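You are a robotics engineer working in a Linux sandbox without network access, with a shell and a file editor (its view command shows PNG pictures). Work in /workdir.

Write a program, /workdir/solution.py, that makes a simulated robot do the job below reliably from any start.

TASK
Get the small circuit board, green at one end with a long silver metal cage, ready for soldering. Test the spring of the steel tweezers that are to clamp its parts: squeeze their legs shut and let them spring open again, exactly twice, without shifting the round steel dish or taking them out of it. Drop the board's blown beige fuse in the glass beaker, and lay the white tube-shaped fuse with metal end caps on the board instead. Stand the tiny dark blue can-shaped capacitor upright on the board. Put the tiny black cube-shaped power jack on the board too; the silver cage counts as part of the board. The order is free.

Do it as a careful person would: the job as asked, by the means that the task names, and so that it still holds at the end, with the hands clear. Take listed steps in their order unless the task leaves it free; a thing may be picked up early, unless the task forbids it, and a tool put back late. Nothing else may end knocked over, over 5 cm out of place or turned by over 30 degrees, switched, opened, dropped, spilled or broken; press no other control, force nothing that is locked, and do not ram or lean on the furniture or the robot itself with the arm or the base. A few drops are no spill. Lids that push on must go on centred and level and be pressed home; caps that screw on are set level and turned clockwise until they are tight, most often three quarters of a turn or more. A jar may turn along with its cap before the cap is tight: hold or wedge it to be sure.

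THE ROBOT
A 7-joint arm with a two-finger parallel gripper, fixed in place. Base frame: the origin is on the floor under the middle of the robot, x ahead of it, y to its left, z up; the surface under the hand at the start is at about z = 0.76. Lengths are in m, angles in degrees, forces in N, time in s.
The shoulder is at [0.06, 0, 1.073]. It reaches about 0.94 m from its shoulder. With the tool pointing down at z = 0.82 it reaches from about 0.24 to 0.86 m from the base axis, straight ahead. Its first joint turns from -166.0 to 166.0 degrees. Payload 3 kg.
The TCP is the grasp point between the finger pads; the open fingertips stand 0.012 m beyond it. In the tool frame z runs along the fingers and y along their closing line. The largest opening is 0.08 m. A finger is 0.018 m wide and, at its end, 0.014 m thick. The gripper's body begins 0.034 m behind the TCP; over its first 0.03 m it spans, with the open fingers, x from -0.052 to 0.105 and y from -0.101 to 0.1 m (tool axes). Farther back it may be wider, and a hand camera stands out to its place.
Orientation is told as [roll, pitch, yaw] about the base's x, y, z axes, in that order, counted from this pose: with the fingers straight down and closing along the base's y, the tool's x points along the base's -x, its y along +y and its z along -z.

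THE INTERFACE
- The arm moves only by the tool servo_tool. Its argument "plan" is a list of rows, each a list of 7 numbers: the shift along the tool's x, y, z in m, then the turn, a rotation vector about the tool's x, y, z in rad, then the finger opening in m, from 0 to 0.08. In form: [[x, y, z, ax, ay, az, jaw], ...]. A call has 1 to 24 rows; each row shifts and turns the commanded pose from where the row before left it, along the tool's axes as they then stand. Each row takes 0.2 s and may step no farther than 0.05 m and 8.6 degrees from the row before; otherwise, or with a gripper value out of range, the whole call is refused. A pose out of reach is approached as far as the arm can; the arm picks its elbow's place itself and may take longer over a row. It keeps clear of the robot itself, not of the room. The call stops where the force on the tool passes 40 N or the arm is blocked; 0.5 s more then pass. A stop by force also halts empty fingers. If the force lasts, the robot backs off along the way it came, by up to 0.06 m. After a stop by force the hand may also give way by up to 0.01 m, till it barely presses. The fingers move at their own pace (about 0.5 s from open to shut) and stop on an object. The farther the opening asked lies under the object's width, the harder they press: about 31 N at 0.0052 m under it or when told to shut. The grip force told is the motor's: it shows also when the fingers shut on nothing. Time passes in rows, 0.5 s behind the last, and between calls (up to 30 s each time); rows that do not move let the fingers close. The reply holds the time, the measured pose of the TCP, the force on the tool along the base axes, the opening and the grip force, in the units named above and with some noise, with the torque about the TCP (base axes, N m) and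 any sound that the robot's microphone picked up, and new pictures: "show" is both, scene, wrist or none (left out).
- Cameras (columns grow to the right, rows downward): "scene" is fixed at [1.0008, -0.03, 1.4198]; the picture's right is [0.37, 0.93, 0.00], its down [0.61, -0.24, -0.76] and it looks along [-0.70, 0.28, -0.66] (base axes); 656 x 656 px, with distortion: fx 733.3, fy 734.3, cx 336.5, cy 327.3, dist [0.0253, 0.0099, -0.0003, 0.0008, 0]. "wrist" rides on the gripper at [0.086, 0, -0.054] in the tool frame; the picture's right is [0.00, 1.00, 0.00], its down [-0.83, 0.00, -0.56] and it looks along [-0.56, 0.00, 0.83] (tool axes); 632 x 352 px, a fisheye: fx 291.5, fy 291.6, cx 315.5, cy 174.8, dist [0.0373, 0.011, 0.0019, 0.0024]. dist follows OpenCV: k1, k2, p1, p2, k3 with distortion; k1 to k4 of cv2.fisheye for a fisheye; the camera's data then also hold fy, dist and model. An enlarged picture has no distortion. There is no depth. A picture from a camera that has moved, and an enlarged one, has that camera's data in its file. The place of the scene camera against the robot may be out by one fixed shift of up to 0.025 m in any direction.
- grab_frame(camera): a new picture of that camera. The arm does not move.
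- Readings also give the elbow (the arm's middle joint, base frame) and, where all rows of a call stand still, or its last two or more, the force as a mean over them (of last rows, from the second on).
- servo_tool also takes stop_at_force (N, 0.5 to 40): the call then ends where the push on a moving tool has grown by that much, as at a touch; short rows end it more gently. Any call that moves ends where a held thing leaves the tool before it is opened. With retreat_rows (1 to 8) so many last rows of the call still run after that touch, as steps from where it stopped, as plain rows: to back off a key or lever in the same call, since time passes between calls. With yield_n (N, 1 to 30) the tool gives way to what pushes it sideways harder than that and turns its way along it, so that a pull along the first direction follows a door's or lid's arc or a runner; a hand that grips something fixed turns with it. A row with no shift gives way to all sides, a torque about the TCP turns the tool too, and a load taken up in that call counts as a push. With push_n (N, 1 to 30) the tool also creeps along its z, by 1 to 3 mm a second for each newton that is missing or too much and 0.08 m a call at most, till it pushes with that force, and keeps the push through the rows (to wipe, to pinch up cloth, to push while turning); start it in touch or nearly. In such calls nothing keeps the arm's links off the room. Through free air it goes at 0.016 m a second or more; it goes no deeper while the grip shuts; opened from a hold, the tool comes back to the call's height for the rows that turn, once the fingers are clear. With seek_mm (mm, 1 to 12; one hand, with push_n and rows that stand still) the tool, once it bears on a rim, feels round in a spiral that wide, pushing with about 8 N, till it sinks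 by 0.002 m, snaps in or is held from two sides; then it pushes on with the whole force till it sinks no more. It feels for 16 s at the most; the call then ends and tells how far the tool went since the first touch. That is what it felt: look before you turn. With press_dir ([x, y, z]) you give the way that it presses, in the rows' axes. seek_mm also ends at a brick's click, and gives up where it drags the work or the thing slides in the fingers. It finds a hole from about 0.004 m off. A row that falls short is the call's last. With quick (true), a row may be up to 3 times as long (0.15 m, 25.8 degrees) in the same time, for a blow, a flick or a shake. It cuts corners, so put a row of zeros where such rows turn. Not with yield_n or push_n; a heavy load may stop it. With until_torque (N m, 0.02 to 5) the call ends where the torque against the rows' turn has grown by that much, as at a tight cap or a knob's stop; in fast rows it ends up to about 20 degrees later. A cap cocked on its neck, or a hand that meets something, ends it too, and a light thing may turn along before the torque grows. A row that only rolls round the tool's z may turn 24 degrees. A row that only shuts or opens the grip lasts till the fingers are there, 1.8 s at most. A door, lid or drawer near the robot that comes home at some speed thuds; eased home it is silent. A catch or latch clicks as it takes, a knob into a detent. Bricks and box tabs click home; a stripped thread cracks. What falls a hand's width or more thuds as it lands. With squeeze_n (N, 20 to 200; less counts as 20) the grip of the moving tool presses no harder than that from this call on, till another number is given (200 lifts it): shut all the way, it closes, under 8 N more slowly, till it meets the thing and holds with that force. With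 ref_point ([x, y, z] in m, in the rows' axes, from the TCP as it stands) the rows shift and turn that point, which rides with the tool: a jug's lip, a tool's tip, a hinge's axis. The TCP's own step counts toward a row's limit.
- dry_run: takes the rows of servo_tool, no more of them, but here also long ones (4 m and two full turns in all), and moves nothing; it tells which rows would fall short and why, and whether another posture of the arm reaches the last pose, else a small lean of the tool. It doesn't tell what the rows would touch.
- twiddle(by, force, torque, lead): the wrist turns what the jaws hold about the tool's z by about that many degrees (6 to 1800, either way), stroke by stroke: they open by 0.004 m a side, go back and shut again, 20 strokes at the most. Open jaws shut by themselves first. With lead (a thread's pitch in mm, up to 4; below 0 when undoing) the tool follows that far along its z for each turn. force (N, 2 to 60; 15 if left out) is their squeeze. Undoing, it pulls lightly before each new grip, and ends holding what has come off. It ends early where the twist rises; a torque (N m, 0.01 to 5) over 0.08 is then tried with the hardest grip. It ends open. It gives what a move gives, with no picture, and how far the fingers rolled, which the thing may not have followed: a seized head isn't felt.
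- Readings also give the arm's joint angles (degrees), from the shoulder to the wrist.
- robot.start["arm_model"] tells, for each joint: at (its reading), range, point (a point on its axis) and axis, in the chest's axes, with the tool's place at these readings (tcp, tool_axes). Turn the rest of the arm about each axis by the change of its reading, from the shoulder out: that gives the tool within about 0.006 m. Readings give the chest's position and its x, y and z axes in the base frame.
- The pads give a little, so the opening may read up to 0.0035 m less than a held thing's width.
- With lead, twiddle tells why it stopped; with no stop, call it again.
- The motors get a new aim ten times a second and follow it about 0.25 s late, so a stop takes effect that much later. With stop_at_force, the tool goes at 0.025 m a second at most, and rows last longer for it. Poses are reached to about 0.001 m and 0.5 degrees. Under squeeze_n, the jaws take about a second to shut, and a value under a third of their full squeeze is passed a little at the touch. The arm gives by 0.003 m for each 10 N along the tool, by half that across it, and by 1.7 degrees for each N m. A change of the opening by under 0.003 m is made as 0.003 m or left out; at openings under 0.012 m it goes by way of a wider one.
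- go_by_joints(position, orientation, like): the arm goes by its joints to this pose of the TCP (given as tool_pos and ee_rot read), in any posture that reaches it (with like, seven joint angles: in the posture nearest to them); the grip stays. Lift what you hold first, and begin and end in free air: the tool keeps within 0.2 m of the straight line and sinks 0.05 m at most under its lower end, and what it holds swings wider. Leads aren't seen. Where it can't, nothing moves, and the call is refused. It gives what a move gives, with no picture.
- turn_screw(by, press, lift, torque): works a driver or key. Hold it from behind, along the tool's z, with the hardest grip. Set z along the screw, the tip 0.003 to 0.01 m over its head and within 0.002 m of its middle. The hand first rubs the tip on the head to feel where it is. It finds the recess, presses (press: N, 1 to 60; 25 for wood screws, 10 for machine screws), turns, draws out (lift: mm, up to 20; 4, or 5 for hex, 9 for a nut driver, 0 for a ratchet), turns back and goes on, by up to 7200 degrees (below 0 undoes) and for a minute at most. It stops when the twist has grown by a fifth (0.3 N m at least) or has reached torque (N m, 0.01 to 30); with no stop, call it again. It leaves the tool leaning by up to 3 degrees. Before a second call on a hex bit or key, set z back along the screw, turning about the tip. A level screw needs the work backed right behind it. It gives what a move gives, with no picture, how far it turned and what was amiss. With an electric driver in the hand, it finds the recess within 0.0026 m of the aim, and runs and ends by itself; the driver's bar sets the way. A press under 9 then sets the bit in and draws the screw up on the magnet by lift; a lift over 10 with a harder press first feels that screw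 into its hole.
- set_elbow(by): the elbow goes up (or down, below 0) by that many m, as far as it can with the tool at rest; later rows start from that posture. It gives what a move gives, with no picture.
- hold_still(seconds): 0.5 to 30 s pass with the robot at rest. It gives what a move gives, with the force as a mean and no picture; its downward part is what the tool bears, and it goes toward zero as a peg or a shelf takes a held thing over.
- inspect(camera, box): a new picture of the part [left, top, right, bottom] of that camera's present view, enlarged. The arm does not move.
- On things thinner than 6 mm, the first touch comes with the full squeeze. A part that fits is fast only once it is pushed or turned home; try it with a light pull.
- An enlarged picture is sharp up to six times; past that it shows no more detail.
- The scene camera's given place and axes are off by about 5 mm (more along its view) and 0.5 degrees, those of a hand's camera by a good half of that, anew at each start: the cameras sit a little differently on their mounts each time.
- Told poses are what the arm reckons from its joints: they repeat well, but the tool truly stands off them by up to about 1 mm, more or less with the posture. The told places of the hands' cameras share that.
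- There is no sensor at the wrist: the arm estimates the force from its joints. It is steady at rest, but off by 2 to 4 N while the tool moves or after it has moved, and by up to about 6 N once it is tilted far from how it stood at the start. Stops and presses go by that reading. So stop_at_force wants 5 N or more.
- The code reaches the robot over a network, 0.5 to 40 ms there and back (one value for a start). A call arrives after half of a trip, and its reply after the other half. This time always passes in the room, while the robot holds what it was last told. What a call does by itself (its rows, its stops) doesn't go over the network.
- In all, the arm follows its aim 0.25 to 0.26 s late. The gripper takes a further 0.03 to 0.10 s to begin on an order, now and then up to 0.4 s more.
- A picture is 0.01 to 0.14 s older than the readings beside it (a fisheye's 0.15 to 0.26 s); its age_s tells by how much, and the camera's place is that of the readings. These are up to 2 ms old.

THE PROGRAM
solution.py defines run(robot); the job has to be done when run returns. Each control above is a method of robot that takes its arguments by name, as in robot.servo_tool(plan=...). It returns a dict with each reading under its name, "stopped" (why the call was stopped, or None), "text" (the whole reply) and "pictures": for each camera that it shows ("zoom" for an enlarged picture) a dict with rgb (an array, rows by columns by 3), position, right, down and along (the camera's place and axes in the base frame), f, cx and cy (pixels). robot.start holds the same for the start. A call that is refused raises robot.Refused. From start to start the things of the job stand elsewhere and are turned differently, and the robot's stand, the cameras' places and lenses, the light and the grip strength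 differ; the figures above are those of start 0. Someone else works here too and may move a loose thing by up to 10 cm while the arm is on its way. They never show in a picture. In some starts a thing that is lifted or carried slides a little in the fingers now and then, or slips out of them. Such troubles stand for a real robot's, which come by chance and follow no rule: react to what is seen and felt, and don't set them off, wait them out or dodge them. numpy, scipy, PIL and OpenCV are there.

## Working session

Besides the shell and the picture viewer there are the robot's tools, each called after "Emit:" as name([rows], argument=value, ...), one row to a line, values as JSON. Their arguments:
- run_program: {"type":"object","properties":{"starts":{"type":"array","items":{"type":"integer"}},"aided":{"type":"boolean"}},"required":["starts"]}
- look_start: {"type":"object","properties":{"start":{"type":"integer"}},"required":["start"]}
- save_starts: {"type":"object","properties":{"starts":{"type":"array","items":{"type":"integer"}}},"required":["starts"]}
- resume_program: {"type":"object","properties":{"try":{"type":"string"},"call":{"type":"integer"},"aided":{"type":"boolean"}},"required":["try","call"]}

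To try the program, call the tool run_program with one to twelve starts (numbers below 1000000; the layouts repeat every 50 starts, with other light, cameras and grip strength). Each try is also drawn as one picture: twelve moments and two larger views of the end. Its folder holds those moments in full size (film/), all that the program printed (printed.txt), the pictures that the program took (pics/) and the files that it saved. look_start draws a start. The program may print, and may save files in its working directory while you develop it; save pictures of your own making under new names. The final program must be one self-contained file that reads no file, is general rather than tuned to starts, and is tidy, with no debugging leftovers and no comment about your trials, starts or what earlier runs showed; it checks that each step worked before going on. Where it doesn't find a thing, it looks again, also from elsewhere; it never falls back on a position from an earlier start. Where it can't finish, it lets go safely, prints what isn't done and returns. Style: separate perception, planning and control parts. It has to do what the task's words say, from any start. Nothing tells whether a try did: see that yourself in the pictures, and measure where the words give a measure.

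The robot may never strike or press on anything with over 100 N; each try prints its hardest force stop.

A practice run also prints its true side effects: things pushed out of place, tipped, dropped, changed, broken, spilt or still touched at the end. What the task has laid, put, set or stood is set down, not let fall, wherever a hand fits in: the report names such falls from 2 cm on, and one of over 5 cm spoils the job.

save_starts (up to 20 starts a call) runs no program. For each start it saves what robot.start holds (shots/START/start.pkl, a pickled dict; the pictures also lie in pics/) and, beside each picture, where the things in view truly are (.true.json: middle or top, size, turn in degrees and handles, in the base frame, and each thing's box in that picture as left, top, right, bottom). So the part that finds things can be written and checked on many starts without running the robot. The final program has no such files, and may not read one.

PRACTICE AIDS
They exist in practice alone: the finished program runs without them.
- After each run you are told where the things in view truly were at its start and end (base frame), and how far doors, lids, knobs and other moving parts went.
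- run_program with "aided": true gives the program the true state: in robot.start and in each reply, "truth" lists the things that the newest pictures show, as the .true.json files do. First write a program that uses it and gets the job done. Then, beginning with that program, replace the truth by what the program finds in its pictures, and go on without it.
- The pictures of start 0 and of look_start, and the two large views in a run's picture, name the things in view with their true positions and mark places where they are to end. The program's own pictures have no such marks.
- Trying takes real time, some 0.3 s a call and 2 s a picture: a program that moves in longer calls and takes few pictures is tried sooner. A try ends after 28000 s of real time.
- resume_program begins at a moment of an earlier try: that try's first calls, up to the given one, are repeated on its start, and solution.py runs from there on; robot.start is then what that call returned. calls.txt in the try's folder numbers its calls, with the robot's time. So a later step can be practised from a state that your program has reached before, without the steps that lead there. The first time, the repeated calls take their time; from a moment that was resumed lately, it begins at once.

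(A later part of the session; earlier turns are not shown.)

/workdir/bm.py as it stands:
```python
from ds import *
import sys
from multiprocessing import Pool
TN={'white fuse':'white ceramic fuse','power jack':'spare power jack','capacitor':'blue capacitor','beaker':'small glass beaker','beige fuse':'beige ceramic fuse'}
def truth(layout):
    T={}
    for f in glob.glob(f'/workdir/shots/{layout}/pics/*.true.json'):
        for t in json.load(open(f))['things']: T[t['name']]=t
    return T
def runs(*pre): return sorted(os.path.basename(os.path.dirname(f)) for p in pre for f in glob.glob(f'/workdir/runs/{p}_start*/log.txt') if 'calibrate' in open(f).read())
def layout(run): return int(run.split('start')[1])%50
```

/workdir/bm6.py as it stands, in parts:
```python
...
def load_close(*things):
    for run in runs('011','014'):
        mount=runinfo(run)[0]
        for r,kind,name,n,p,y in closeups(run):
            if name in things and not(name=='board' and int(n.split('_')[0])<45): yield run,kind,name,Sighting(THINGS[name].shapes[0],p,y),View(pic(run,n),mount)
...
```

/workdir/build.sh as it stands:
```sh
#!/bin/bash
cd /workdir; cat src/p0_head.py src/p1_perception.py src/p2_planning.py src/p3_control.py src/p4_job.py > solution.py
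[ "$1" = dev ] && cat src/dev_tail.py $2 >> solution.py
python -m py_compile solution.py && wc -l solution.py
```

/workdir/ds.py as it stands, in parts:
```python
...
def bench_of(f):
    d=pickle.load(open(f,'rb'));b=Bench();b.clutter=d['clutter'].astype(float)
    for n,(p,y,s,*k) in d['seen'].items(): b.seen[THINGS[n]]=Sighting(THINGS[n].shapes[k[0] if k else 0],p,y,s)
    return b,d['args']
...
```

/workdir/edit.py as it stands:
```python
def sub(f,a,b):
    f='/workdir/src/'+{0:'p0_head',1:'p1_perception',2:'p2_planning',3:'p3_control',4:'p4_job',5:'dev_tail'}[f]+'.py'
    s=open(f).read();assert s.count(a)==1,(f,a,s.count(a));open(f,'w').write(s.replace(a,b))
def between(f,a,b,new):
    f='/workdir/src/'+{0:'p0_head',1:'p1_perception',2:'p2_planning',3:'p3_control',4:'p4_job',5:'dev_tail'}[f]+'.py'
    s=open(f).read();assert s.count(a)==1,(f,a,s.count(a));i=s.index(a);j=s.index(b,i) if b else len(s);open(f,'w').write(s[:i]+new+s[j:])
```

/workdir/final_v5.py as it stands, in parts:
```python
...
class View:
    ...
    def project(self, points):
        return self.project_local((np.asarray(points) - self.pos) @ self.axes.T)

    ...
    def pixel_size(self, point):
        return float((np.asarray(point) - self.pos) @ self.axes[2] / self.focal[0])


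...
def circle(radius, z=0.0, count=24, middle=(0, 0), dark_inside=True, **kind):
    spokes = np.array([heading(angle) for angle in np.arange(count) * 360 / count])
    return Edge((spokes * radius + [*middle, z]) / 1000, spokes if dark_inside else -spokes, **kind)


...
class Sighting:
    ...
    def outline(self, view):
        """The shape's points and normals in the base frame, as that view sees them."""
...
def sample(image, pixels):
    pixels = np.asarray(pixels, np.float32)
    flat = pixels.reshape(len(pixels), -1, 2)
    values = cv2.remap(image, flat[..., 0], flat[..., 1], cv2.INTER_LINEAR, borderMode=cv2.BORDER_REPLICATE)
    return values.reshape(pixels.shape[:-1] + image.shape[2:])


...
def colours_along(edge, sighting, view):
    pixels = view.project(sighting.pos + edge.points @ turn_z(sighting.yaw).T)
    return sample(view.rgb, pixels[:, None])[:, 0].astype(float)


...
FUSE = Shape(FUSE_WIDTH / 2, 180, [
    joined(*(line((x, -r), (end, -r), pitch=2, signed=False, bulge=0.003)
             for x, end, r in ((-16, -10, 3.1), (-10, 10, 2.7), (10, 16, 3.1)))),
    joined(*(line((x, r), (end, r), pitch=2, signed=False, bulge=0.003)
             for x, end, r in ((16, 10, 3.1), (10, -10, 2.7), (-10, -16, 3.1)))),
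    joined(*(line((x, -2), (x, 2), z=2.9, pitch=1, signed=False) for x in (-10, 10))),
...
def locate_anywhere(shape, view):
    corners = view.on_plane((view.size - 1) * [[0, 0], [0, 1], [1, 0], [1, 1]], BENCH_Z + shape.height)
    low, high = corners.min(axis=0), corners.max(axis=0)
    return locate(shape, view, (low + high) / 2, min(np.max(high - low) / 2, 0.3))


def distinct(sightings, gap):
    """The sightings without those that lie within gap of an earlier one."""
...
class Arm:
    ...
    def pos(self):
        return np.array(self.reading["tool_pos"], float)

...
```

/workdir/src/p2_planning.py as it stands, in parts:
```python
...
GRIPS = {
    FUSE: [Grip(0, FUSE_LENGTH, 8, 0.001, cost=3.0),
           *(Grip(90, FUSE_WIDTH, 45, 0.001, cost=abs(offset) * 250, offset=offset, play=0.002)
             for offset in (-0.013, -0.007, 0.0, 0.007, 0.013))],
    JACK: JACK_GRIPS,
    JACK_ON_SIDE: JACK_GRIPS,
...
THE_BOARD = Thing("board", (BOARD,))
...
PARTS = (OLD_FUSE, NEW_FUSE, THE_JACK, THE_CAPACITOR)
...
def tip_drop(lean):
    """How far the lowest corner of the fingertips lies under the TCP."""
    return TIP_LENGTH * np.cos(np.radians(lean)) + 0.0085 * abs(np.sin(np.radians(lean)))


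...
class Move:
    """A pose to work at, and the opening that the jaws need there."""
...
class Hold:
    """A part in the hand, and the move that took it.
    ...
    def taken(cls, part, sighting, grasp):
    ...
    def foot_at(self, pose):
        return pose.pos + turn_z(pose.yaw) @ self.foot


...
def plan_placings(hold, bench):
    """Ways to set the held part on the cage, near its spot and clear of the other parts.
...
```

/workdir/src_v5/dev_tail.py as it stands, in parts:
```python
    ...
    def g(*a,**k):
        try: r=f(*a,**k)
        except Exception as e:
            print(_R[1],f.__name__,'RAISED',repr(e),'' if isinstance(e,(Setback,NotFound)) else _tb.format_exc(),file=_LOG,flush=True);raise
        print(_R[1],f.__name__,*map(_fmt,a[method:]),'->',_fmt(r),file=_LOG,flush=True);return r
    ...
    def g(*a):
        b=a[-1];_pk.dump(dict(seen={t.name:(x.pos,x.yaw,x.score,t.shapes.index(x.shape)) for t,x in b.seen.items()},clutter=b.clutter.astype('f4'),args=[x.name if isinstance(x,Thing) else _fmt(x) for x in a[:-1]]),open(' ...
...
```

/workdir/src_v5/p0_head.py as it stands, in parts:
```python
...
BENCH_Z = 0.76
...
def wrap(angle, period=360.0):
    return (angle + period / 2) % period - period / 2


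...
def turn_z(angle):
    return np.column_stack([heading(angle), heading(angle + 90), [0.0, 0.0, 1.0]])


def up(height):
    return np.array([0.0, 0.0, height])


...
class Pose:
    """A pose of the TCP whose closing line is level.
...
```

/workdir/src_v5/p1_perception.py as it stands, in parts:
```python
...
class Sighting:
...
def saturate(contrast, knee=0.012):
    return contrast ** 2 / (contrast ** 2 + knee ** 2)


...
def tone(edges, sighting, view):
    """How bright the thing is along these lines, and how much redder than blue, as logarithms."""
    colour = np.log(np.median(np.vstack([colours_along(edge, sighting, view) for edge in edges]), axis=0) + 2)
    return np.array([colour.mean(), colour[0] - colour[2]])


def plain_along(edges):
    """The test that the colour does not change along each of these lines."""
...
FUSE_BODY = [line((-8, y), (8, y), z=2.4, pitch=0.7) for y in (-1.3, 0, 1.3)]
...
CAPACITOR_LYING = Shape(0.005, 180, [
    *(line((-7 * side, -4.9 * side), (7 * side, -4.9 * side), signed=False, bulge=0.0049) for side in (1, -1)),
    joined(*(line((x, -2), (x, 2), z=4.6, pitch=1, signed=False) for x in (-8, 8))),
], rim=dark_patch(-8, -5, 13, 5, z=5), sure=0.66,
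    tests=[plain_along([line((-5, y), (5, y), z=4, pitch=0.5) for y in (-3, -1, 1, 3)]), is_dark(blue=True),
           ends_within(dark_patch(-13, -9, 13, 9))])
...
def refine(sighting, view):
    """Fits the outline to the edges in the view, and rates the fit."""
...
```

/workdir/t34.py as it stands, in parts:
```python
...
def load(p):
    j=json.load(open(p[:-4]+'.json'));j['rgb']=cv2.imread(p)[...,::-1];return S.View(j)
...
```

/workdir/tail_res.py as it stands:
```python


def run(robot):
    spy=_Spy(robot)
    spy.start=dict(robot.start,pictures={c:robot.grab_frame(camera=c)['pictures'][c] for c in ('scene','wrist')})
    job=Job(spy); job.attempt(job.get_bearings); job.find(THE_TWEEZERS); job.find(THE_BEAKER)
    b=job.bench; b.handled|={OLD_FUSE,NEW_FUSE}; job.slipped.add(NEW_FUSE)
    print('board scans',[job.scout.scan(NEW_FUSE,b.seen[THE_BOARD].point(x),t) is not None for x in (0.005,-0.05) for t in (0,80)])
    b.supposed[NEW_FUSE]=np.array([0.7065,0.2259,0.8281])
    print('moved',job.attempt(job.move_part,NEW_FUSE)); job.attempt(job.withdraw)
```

View /workdir/v/a.png

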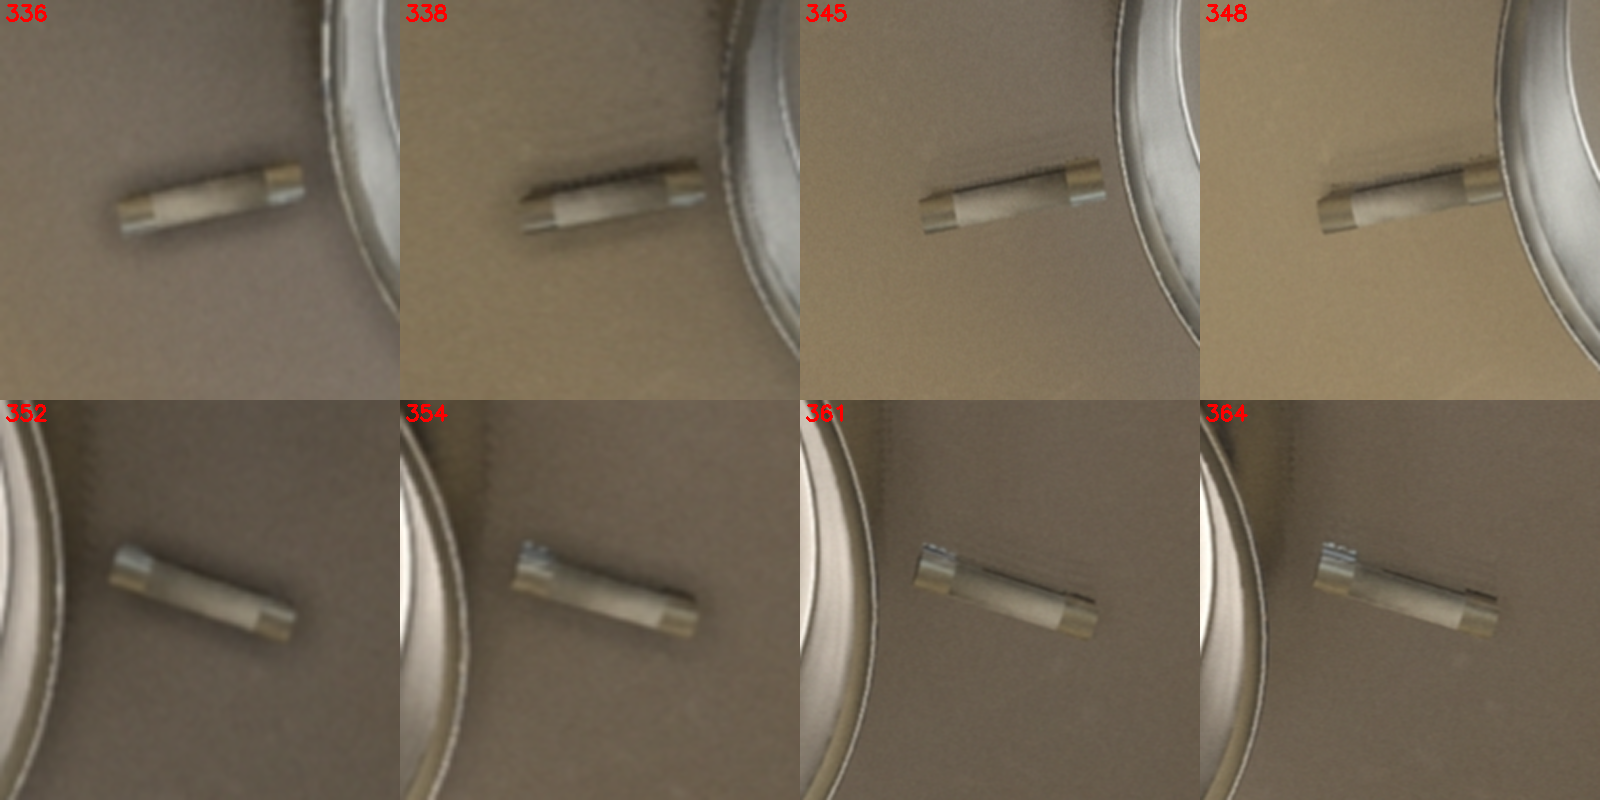

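```bash
cd /workdir; cat ds.py | head -70; echo ------; cat bm6.py | head -60; ls runs | wc -l; du -sh runs
```

```text
import pickle,cv2,numpy as np
exec(open('/workdir/src/p0_head.py').read())
exec(open('/workdir/src/p1_perception.py').read())
exec(open('/workdir/src/p2_planning.py').read())
from tools import tile
def data(s,run='007'):
    D=pickle.load(open(f'/workdir/runs/{run}_start{s}/data.pkl','rb'))
    for d in D:
        d['pic']['rgb']=cv2.imdecode(d['pic']['rgb'],1)
    return D
def show(name,im): cv2.imwrite(f'/workdir/v/{name}.png',im[...,::-1] if im.ndim==3 else im)
def ortho_dev(v,c,yaw,hx,hy,res):
    xs=np.arange(-hx,hx+1e-9,res);ys=np.arange(hy,-hy-1e-9,-res)
    P=c+xs[None,:,None]*heading(yaw)+ys[:,None,None]*heading(yaw+90)
    uv=v.project(P).astype(np.float32)
    return cv2.remap(v.rgb,uv[...,0],uv[...,1],cv2.INTER_CUBIC)
def mounts(): return pickle.load(open('/workdir/mounts.pkl','rb'))
def draw(v,x,r=None,size=300):
    P,_=x.outline(v);uv=v.project(P);c=v.project(x.pos);r=r or int(max(30,1.7*x.shape.radius/v.pixel_size(x.pos)))
    k=size/(2*r);A=np.array([[k,0,size/2-k*c[0]],[0,k,size/2-k*c[1]]]);im=cv2.warpAffine(v.rgb,A,(size,size),flags=cv2.INTER_CUBIC)
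    for p in uv: cv2.circle(im,tuple(np.round((A@[*p,1])*16).astype(int)),16,(255,0,0),-1,cv2.LINE_AA,4)
    cv2.putText(im,'%.2f'%x.score,(3,16),0,.55,(255,255,0),2)
    return im
import json,glob,os
def pic(run,name):
    d=json.load(open(f'/workdir/runs/{run}/pics/{name}.json'));d['rgb']=cv2.imread(f'/workdir/runs/{run}/pics/{name}.png')[...,::-1];return d
def names(run,kind='zoom'): return sorted([os.path.basename(f)[:-4] for f in glob.glob(f'/workdir/runs/{run}/pics/*_{kind}.png')],key=lambda n:int(n.split('_')[0]))
def best_fit(shape, view, near, within=0.02, foot_z=BENCH_Z):
    return next(iter(locate(shape, view, near, within, foot_z)), Sighting(shape, np.asarray(near)))
THINGS={t.name:t for t in (THE_BOARD,THE_DISH,THE_TWEEZERS,THE_BEAKER,OLD_FUSE,NEW_FUSE,THE_JACK,THE_CAPACITOR)}
def bench_of(f):
    d=pickle.load(open(f,'rb'));b=Bench();b.clutter=d['clutter'].astype(float)
    for n,(p,y,s,*k) in d['seen'].items(): b.seen[THINGS[n]]=Sighting(THINGS[n].shapes[k[0] if k else 0],p,y,s)
    return b,d['args']
def plot(b,c,half=.3,size=700,moves=()):
    im=np.full((size,size,3),255,np.uint8);k=size/2/half
    f=lambda p:(int(size/2-(p[1]-c[1])*k),int(size/2-(p[0]-c[0])*k))
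    for p in b.clutter[np.argsort(b.clutter[:,2])]:
        col=cv2.applyColorMap(np.uint8([[np.clip(np.sqrt(max(p[2]-.76,0)/.2),0,1)*255]]),cv2.COLORMAP_JET)[0,0][::-1]
        cv2.circle(im,f(p),2,tuple(map(int,col)),-1)
    for t in b.seen:
        for p in b.seen[t].rim: cv2.circle(im,f(p),1,(0,0,0),-1)
    for m in moves:
        for lo,hi,_ in HAND[:5]+finger_boxes(m.opening):
            P=np.array(list(product(*zip(lo,hi))))@m.pose.axes.T+m.pose.pos
            cv2.polylines(im,[cv2.convexHull(np.array([f(p) for p in P]))],True,(255,0,255),1)
    return im
import re
def runinfo(run):
    L=open(f'/workdir/runs/{run}/log.txt').read();f=lambda s:np.array(s.split(),float)
    mount=f(re.search(r'calibrate .*-> \[(.*)\]',L)[1]);S={}
    for m in re.finditer(r'scan (.*?) \[.*S\(\[(.*?)\] yaw (\S+)',L): S.setdefault(m[1],[]).append(Sighting(THINGS[m[1]].shapes[0],f(m[2]),float(m[3])))
    return mount,S
------
# collect true close-up sightings: for each logged sighting, the pictures of the calls just before it
from bm import *
cv2.setNumThreads(1)
def picmap(run):
    C=[l.split() for l in open(f'/workdir/runs/{run}/calls.txt')];N=names(run);ins=[int(c[0]) for c in C if len(c)>3 and c[3]=='inspect']
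    assert len(N)==len(ins),(run,len(N),len(ins));return dict(zip(ins,N))
def closeups(run):
    L=open(f'/workdir/runs/{run}/log.txt').read().split('\n');pm=picmap(run);K=np.array(sorted(pm));f=lambda s:np.array(s.split(),float);out=[];buf=[]
    for i,l in enumerate(L):
        m=re.match(r'(\d+) scan (.*?) \[.*S\(\[(.*?)\] yaw (\S+) sc ([\d.]+)',l)
        if m: out+=[(run,'scan',m[2],pm[k],f(m[3]),float(m[4])) for k in K[K<=int(m[1])][-4:]]
        m=re.match(r'(\d+) is_in_place (.*?) -> True',l)
        if m:
            r=re.search(r'S\(\[(.*?)\] yaw (\S+)',L[i-1]);out+=[(run,'check',m[2],pm[k],f(r[1]),float(r[2])) for k in K[K<=int(m[1])][-2:]]
        m=re.match(r'\s+follow S\(\[(.*?)\] yaw (\S+)',l)
        if m: buf.append((f(m[1]),float(m[2])))
        m=re.match(r'(\d+) approach (.*?) \. ->',l)
        if m:
            n=3 if m[2] in('board','beaker') else 2
            out+=[(run,'glance%d'%j,m[2],pm[k],*b) for j,(k,b) in enumerate(zip(K[K<=int(m[1])][-n:],buf[-n:]))];buf=[]
    return out
def load_close(*things):
    for run in runs('011','014'):
        mount=runinfo(run)[0]
        for r,kind,name,n,p,y in closeups(run):
            if name in things and not(name=='board' and int(n.split('_')[0])<45): yield run,kind,name,Sighting(THINGS[name].shapes[0],p,y),View(pic(run,n),mount)
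if __name__=='__main__':
    from bm5 import *
    import collections;np.set_printoptions(precision=2,suppress=True,linewidth=170);F=collections.defaultdict(list)
    for run,kind,name,x,v in load_close('capacitor','white fuse','beige fuse'):
        x=refine(x,v);F[name,kind[:5]].append([x.score,*(capf if name=='capacitor' else fusef)(x,v)])
    for k,A in F.items():
        A=np.array(A);print(k,len(A))
        for i in range(5 if k[0]=='capacitor' else 3): print('   ',i,np.sort(A[:,i])[[0,1,2,3,4,5,len(A)//2,-1]])
175
12G	runs
```

```bash
cd /workdir; cat > t36.py <<'E'
import sys,glob,os,json,cv2,numpy as np,pickle,random
from multiprocessing import Pool
import final_v5 as S
from t34 import load
S.FUSE.tests=[]
def work(p):
    cv2.setNumThreads(1)
    v=load(p)
    if v.pos[2]<1.0: return []
    out=[]
    for f in S.distinct(S.locate_anywhere(S.FUSE,v),0.004):
        if f.score>0.5 and 0.28<np.hypot(*f.pos[:2])<0.95:
            rows=np.array([S.colours_along(e,f,v).mean(axis=1) for e in S.FUSE_BODY])
            h=int(0.03/v.pixel_size(f.pos));c=cv2.resize(cv2.getRectSubPix(v.rgb[...,::-1].copy(),(2*h,2*h),tuple(map(float,v.project(f.pos)))),(130,130))
            k=130/(2*h)
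            for q in v.project(f.outline(v)[0])[::2]: cv2.circle(c,tuple(np.round((q-v.project(f.pos))*k+65).astype(int)),0,(0,0,255),-1)
            out.append(dict(p=p,pos=f.pos,yaw=f.yaw,raw=f.score,calm=f.calm,rows=rows,im=c,px=v.pixel_size(f.pos)))
    return out
if __name__=='__main__':
    random.seed(1);P=[]
    for r in sorted(glob.glob('runs/03[479]_start*'))+['runs/040_start423']:
        Q=sorted(glob.glob(r+'/pics/*zoom*.png'),key=lambda p:int(os.path.basename(p).split('_')[0]))
        P+=random.sample(Q,min(len(Q),60 if len(Q)>200 else 14))
    print(len(P));R=sum(Pool().map(work,P,4),[]);pickle.dump(R,open('ff2.pkl','wb'));print(len(R))
E
time timeout 575 python t36.py
```

```text
312
1039
real	3m26.749s
user	6m26.483s
sys	0m16.619s
```

```bash
cd /workdir; cat > t37.py <<'E'
import pickle,numpy as np,cv2,sys
from scipy.signal import detrend
R=pickle.load(open('ff2.pkl','rb'))
sat=lambda c,k:c**2/(c**2+k**2)
def test(rows,keep):
    fine=detrend(rows,axis=1);r=fine+keep*(rows-fine)
    return 1-0.7*sat(np.mean(r.std(axis=1)/(rows.mean(axis=1)+40))**2,0.07**2)
for r in R:
    for k in (1,.5,.3,0): r[k]=r['raw']*test(r['rows'],k)
for k in (1,.5,.3,0): print(k,[sum(r[k]>t for r in R) for t in (.47,.53,.59,.65,.7)])
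K=float(sys.argv[1]);L=sorted([r for r in R if r[K]>0.55 and r[1]<0.59],key=lambda r:-r[K])
print(len(L));t=[]
for r in L[:72]:
    c=r['im'].copy();cv2.putText(c,'%.2f>%.2f'%(r[1],r[K]),(2,12),0,.42,(0,255,255),1);cv2.putText(c,'%.1f'%(r['px']*1e3),(2,126),0,.42,(0,255,255),1);t.append(c)
while len(t)%12: t.append(t[0]*0)
cv2.imwrite('v/a.png',np.vstack([np.hstack(t[i:i+12]) for i in range(0,len(t),12)]))
E
python t37.py 0.3
```

```text
1 [np.int64(441), np.int64(290), np.int64(197), np.int64(103), np.int64(61)]
0.5 [np.int64(472), np.int64(325), np.int64(204), np.int64(108), np.int64(64)]
0.3 [np.int64(479), np.int64(335), np.int64(208), np.int64(110), np.int64(65)]
0 [np.int64(487), np.int64(337), np.int64(211), np.int64(110), np.int64(65)]
87
```

View /workdir/v/a.png

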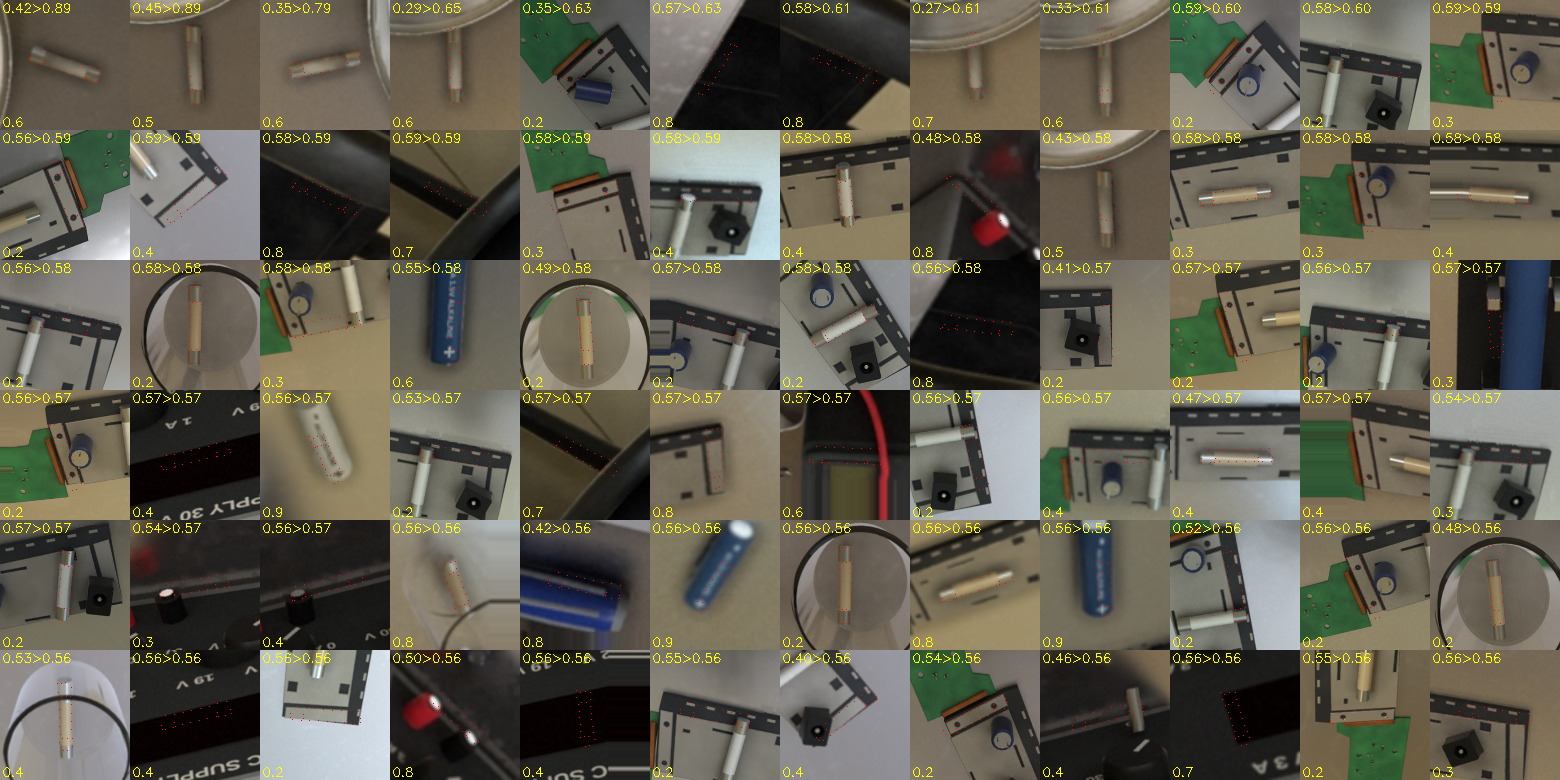

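```bash
cd /workdir; cat >> t37.py <<'E'
T=[r for r in R if r[.3]>0.72];print('clear fits brightness',np.round(np.sort([np.median(r['rows']) for r in T])[:12]))
L=sorted([r for r in R if 0.59<r[.3]<=0.72],key=lambda r:np.median(r['rows']));print(len(L));t=[]
for r in L[:60]+L[60::4][:24]:
    c=r['im'].copy();cv2.putText(c,'%.2f b%d'%(r[.3],np.median(r['rows'])),(2,12),0,.42,(0,255,255),1);cv2.putText(c,'%.1f'%(r['px']*1e3),(2,126),0,.42,(0,255,255),1);t.append(c)
while len(t)%12: t.append(t[0]*0)
cv2.imwrite('v/a.png',np.vstack([np.hstack(t[i:i+12]) for i in range(0,len(t),12)]))
E
python t37.py 0.3 | tail -2
cat > t38.py <<'E'
from bm6 import *
A=[]
for run,kind,name,x,v in load_close('white fuse','beige fuse'):
    if kind in('scan','check','glance0'): A.append((np.exp(tone(FUSE_BODY,refine(x,v),v)[0]),run,kind,name))
print(len(A),[(round(a[0]),)+a[1:] for a in sorted(A)[:8]])
E
timeout 400 python t38.py
```

```text
clear fits brightness [ 95. 103. 105. 108. 108. 111. 119. 119. 121. 124. 126. 133.]
156
269 [(75, '011_start10', 'check', 'beige fuse'), (79, '011_start10', 'check', 'beige fuse'), (90, '014_start58', 'scan', 'white fuse'), (92, '014_start58', 'scan', 'white fuse'), (92, '014_start58', 'glance0', 'white fuse'), (93, '014_start58', 'scan', 'white fuse'), (93, '014_start58', 'scan', 'white fuse'), (94, '014_start58', 'scan', 'white fuse')]
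```

View /workdir/v/a.png

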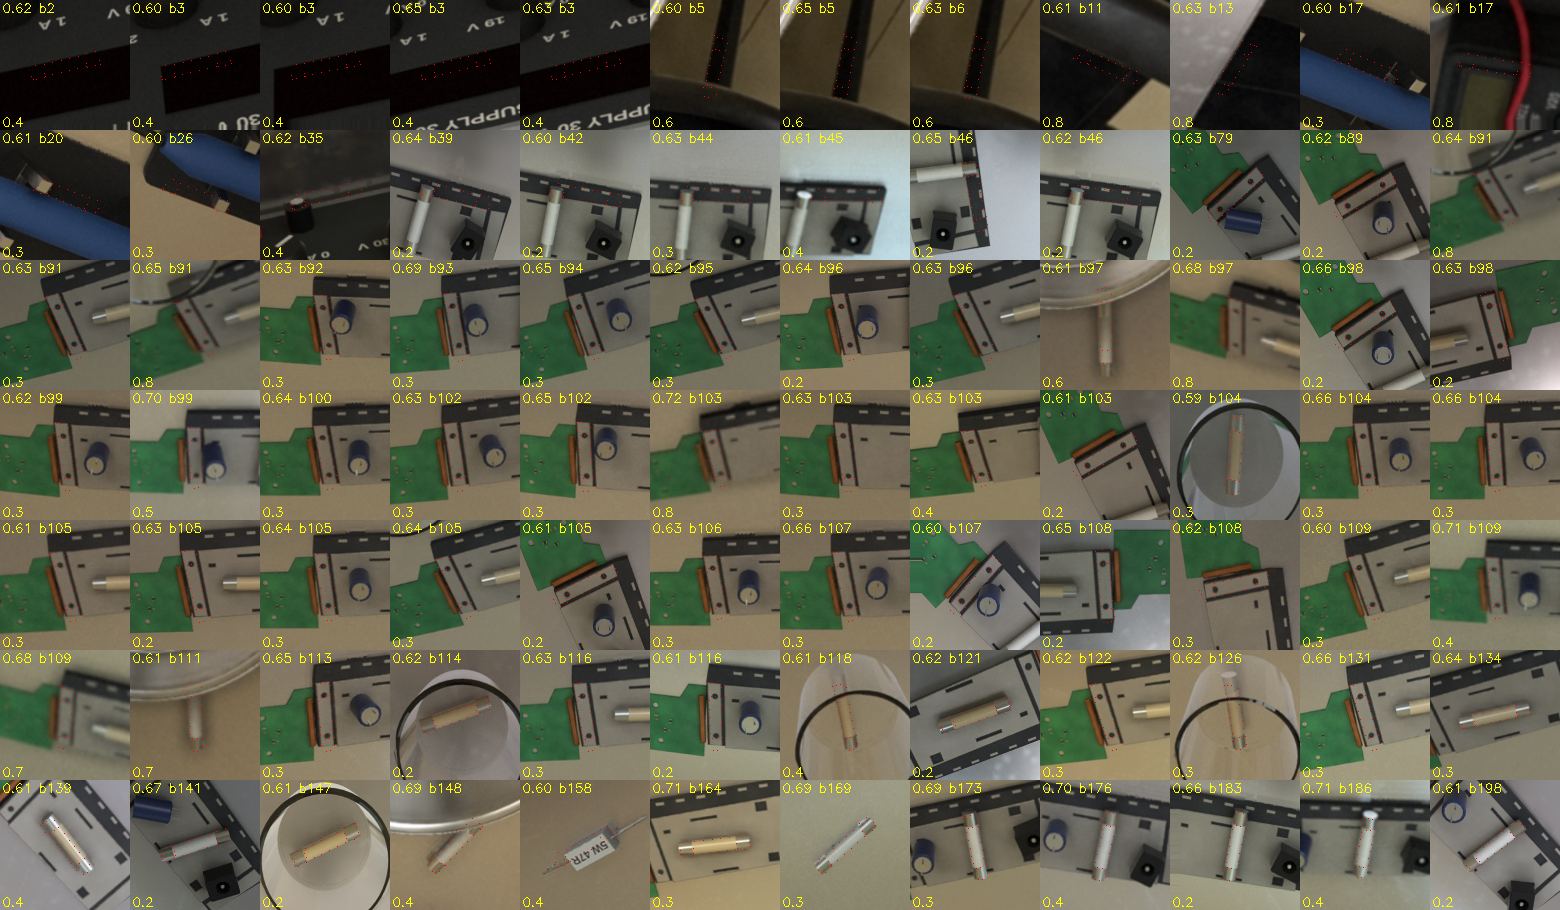

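```bash
cd /workdir; python - <<'E'
from edit import sub,between
sub(0,'from scipy.sparse.csgraph','from scipy.signal import detrend\nfrom scipy.sparse.csgraph')
between(1,'def plain_along(','def has_blue_sleeve','''def plain_along(edges, shade=0.0):
    """The test that the colour does not change along these lines. Of a steady change, `shade` is let pass."""
    def test(sighting, view):
        rows = [colours_along(edge, sighting, view).mean(axis=1) for edge in edges]
        unrest = np.mean([np.std((1 - shade) * row + shade * detrend(row)) / (row.mean() + 40) for row in rows])
        return 1 - 0.7 * saturate(unrest ** 2, 0.07 ** 2)
    return test


def pale_along(edges):
    """The test that the thing is far from black along these lines."""
    def test(sighting, view):
        return np.interp(np.exp(tone(edges, sighting, view)[0]), (35, 60), (0.4, 1))
    return test


''')
sub(1,'sure=0.59, tests=[plain_along(FUSE_BODY)])','sure=0.59,\n    tests=[plain_along(FUSE_BODY, shade=0.7), pale_along(FUSE_BODY)])')
sub(4,'sighting.certainty < 1.2 and','sighting.certainty < 1.27 and')
E
./build.sh dev tail_res.py; awk 'length>120' src/p*.py
```

```text
1818 solution.py
```

Emit:
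resume_program(try="runs/039_start423", call=178)

```text
start 423: the program ran to its end; ended at 679 s after 147 calls; force stops 0; side effects: none; picture: runs/041_start423/film.png
truly, at the start (base frame, m): tweezers leg middle [0.591, 0.179, 0.778], turned to -0.0 degrees (shut 0.0, open 5.0); beige ceramic fuse middle [0.378, 0.428, 0.769], turned -45.0 degrees; small glass beaker middle [0.326, 0.508, 0.788], turned -168.0 degrees; blue capacitor middle [0.719, 0.401, 0.77], turned -170.0 degrees; card slot board middle [0.392, 0.414, 0.763], turned -45.0 degrees; white ceramic fuse middle [0.699, 0.222, 0.763], turned -21.0 degrees; spare power jack middle [0.344, 0.388, 0.765], turned 43.0 degrees; coin cell middle [0.364, 0.555, 0.762], turned -45.0 degrees; blue penlight cell middle [0.435, 0.541, 0.767], turned 35.0 degrees; grey penlight cell middle [0.484, 0.492, 0.767], turned 49.0 degrees; spare processor chip middle [0.378, 0.605, 0.762], turned -39.0 degrees
truly, at the end (base frame, m): tweezers leg middle [0.591, 0.179, 0.778], turned to -0.0 degrees (shut 0.0, open 5.0); beige ceramic fuse middle [0.33, 0.507, 0.772], turned -117.0 degrees; small glass beaker middle [0.326, 0.508, 0.788], turned -168.0 degrees; blue capacitor middle [0.719, 0.401, 0.77], turned -170.0 degrees; card slot board middle [0.392, 0.414, 0.763], turned -45.0 degrees; white ceramic fuse middle [0.371, 0.43, 0.769], turned -15.0 degrees; spare power jack middle [0.344, 0.388, 0.765], turned 43.0 degrees; steel tweezers middle [0.597, 0.182, 0.778], turned -48.0 degrees; steel parts dish middle [0.605, 0.174, 0.781], turned -46.0 degrees
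truly, parts that move: tweezers leg turns from 0 (shut) to 5 (open) degrees: -0 at the start, -0 to -0 on the way, -0 at the end; supply current limit knob turns from 0 (shut) to 270 (open) degrees: 0 at the start, 0 to 0 on the way, 0 at the end; supply volts knob turns from 0 (shut) to 270 (open) degrees: 0 at the start, 0 to 0 on the way, 0 at the end; supply power switch turns from 0 (shut) to 40 (open) degrees: -0 at the start, -0 to -0 on the way, -0 at the end; solder station heat knob turns from 0 (shut) to 180 (open) degrees: 0 at the start, 0 to 0 on the way, 0 at the end; top left parts cabinet drawer slides from 0 (shut) to 125 (open) mm: 0 at the start, 0 to 0 on the way, 0 at the end
board scans [False, False, False, False]
moved True
```

```bash
cd /workdir; grep -v "follow\|set_jaws" runs/041_start423/log.txt | cut -c1-150 | tail -14; echo; grep "choose\|approach\|scan white\|RAISED" runs/039_start331/log.txt | cut -c1-150 | tail -16; ls runs/039_start331/*.pkl runs/041_start423/*.pkl
```

```text
105 scan white fuse [0.3549 0.4502 0.766 ] 80 -> None
   recognise white fuse S([0.6884 0.2213 0.7632] yaw 18.7 sc 0.53)
   recognise white fuse S([0.6886 0.2212 0.7632] yaw 20.4 sc 0.63)
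118 scan white fuse [0.7065 0.2259 0.8281] 0 -> S([0.6886 0.2212 0.7632] yaw 20.4 sc 0.63)
119 choose white fuse . -> M([0.6886 0.2212 0.7752] yaw 20 lean -20 open 0.0204 cost 1.01 90)
125 approach white fuse . -> M([0.6894 0.221  0.7752] yaw 20 lean -20 open 0.0204 cost 1.01 90)
126 lower_onto P([0.6894 0.221  0.7752] 20 -20) -> -0.0003
128 pick_up white fuse -> None
129 choose board . -> M([0.3697 0.4312 0.7809] yaw -15 lean -20 open 0.0163 cost 2.32 )
135 approach board . -> M([0.371  0.4309 0.7809] yaw -15 lean -20 open 0.0163 cost 2.32 )
136 servo_tool !! stopped in row 14: the force on the tool changed by as much as was asked; the commanded pose now lies on the row's line, as far alon
136 lower_onto P([0.371  0.4309 0.7779] -15 -20) -> 0.0026
   recognise white fuse S([0.3704 0.4302 0.7692] yaw 163.9 sc 0.80)
144 is_in_place white fuse -> True

164 scan white fuse [0.6396 0.3845 0.7632] 0 -> S([0.6396 0.3844 0.7632] yaw 119.5 sc 0.85)
165 choose white fuse . -> M([0.6396 0.3844 0.7743] yaw -46 lean 10 open 0.0265 cost 1.56 90)
176 scan white fuse [0.6395 0.3842 0.7632] 0 -> None
192 scan white fuse [0.6301 0.3245 0.7632] 0 -> S([0.6301 0.3247 0.7632] yaw 118.4 sc 0.85)
193 choose white fuse . -> M([0.6301 0.3247 0.773 ] yaw 28 lean 0 open 0.0460 cost 3.01 0)
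199 approach white fuse . -> M([0.6303 0.3245 0.773 ] yaw 28 lean 0 open 0.0460 cost 3.01 0)
203 choose board . -> M([0.4309 0.2999 0.7789] yaw 120 lean 0 open 0.0420 cost 2.45 )
209 approach board . -> M([0.4309 0.2995 0.7789] yaw 120 lean 0 open 0.0420 cost 2.45 )
231 choose power jack . -> M([0.3947 0.0437 0.775 ] yaw -7 lean 0 open 0.0282 cost 0.27 90)
237 approach power jack . -> M([0.3951 0.0437 0.775 ] yaw -7 lean 0 open 0.0282 cost 0.27 90)
241 choose board . -> M([0.4266 0.3137 0.7813] yaw 120 lean -0 open 0.0240 cost 6.20 )
248 approach board . -> M([0.4268 0.3136 0.7813] yaw 120 lean -0 open 0.0240 cost 6.20 )
270 choose capacitor . -> M([0.5181 0.3576 0.778 ] yaw 0 lean 0 open 0.0240 cost 0.17 0)
276 approach capacitor . -> M([0.5184 0.3573 0.778 ] yaw 0 lean 0 open 0.0240 cost 0.17 0)
280 choose board . -> M([0.4551 0.2755 0.7839] yaw 210 lean 0 open 0.0200 cost 3.04 )
287 approach board . -> M([0.4552 0.2756 0.7839] yaw 210 lean 0 open 0.0200 cost 3.04 )
runs/039_start331/bench_073_plan_squeezes.pkl
runs/039_start331/bench_127_plan_grasps.pkl
runs/039_start331/bench_137_plan_drops.pkl
runs/039_start331/bench_164_plan_grasps.pkl
runs/039_start331/bench_192_plan_grasps.pkl
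runs/039_start331/bench_202_plan_placings.pkl
runs/039_start331/bench_230_plan_grasps.pkl
runs/039_start331/bench_240_plan_placings.pkl
runs/039_start331/bench_269_plan_grasps.pkl
runs/039_start331/bench_279_plan_placings.pkl
runs/041_start423/bench_118_plan_grasps.pkl
runs/041_start423/bench_128_plan_placings.pkl
```

```bash
cd /workdir; cat > t39.py <<'E'
from ds import *
from multiprocessing import Pool
import copy
def hold(part,lean,shape=None):
    shape=shape or part.shapes[0];g=GRIPS[shape][3 if shape is FUSE else 0]
    if lean in(-54,36): 
        shape=CAPACITOR_LYING;g=GRIPS[shape][0 if lean==-54 else 1];lean=g.righting[0]
    s=Sighting(shape,np.array([.5,0,BENCH_Z+shape.height]),(90-g.angle))
    return Hold.taken(part,s,Move(Pose(np.array([.5,0,BENCH_Z+g.tip_lift+tip_drop(lean)]),0.,lean),.02,0,g))
def work(f):
    out=[]
    for leans in ((0,0,0),(32,0,32),(-20,0,-54),(20,20,36)):
        b,_=bench_of(f)
        for p in PARTS: b.seen.pop(p,None)
        B=b.seen[THE_BOARD];row=[]
        for part,lean in zip(PARTS[1:],leans):
            h=hold(part,lean);m=next(iter(plan_placings(h,b)),None)
            if m is None: row.append((99,0,0,0));continue
            foot=h.foot_at(m.pose);b.seen[part]=Sighting(h.shape,foot+up(h.shape.height),m.pose.yaw+h.turn)
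            l=(foot-B.pos)@turn_z(B.yaw)*1000;row.append((round(float(m.cost),1),round(l[0]),round(l[1]),round(abs(wrap(m.pose.yaw+h.turn-B.yaw-90,180)))))
        out.append((f.split('/')[1],leans,row))
    return out
if __name__=='__main__':
    F={}
    for r in sorted(glob.glob('runs/0[1-4]*_start*')):
        P=sorted(glob.glob(r+'/bench_*plan_placings.pkl'))
        if P and int(r[5:8])>=14: F[int(r.split('start')[1])%50]=P[0]
    print(len(F));R=sum(Pool().map(work,list(F.values())),[])
    C=np.array([[x[0] for x in r[2]] for r in R]);print(len(R),'cost pct 50/90/max',np.percentile(C,[50,90,100],axis=0).T)
    for r in sorted(R,key=lambda r:-max(x[0] for x in r[2]))[:14]: print(r)
E
time timeout 575 python t39.py
```

```text
33
132 cost pct 50/90/max [[ 0.1   1.8   4.2 ]
 [ 0.4   1.66  9.8 ]
 [ 0.4   1.59 99.  ]]
('029_start257', (32, 0, 32), [(4.2, -34, -3, 75), (6.3, -3, -3, 30), (99, 0, 0, 0)])
('028_start74', (0, 0, 0), [(2.1, -38, -3, 15), (5.5, -7, 4, 45), (11.6, -24, 4, 0)])
('039_start331', (32, 0, 32), [(3.6, -26, -3, 75), (9.8, -3, 4, 60), (9.1, -44, -10, 15)])
('039_start331', (0, 0, 0), [(2.3, -42, -3, 0), (5.6, -15, 4, 30), (7.2, 0, -10, 60)])
('041_start423', (-20, 0, -54), [(2.3, -26, -3, 60), (5.5, -51, 4, 45), (1.9, 0, -3, 90)])
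('041_start423', (32, 0, 32), [(1.7, -26, -3, 45), (5.3, -51, -3, 0), (0.7, -4, -3, 0)])
('041_start423', (0, 0, 0), [(1.1, -26, -3, 30), (4.4, -47, -3, 15), (0.3, -4, -3, 30)])
('039_start417', (32, 0, 32), [(3.4, -30, -3, 0), (0.9, -51, -3, 0), (1.1, 0, -3, 45)])
('039_start417', (-20, 0, -54), [(0.1, -26, -3, 0), (0.3, -47, -3, 15), (3.3, -4, -3, 90)])
('028_start71', (-20, 0, -54), [(0.9, -26, -3, 0), (0.4, -47, -3, 0), (3.3, -4, -3, 90)])
('028_start70', (20, 20, 36), [(1.1, -26, -3, 0), (3.0, -51, -3, 30), (0.5, -4, -3, 75)])
('029_start263', (-20, 0, -54), [(0.0, -26, -3, 0), (0.4, -47, -3, 0), (2.8, -4, -3, 45)])
('028_start74', (20, 20, 36), [(0.9, -26, -3, 0), (2.8, -47, 4, 30), (0.6, -4, -3, 60)])
('028_start70', (0, 0, 0), [(2.6, -30, -3, 30), (2.0, -47, 4, 30), (2.2, 0, -3, 60)])
real	0m38.810s
user	1m7.675s
sys	0m0.202s
```

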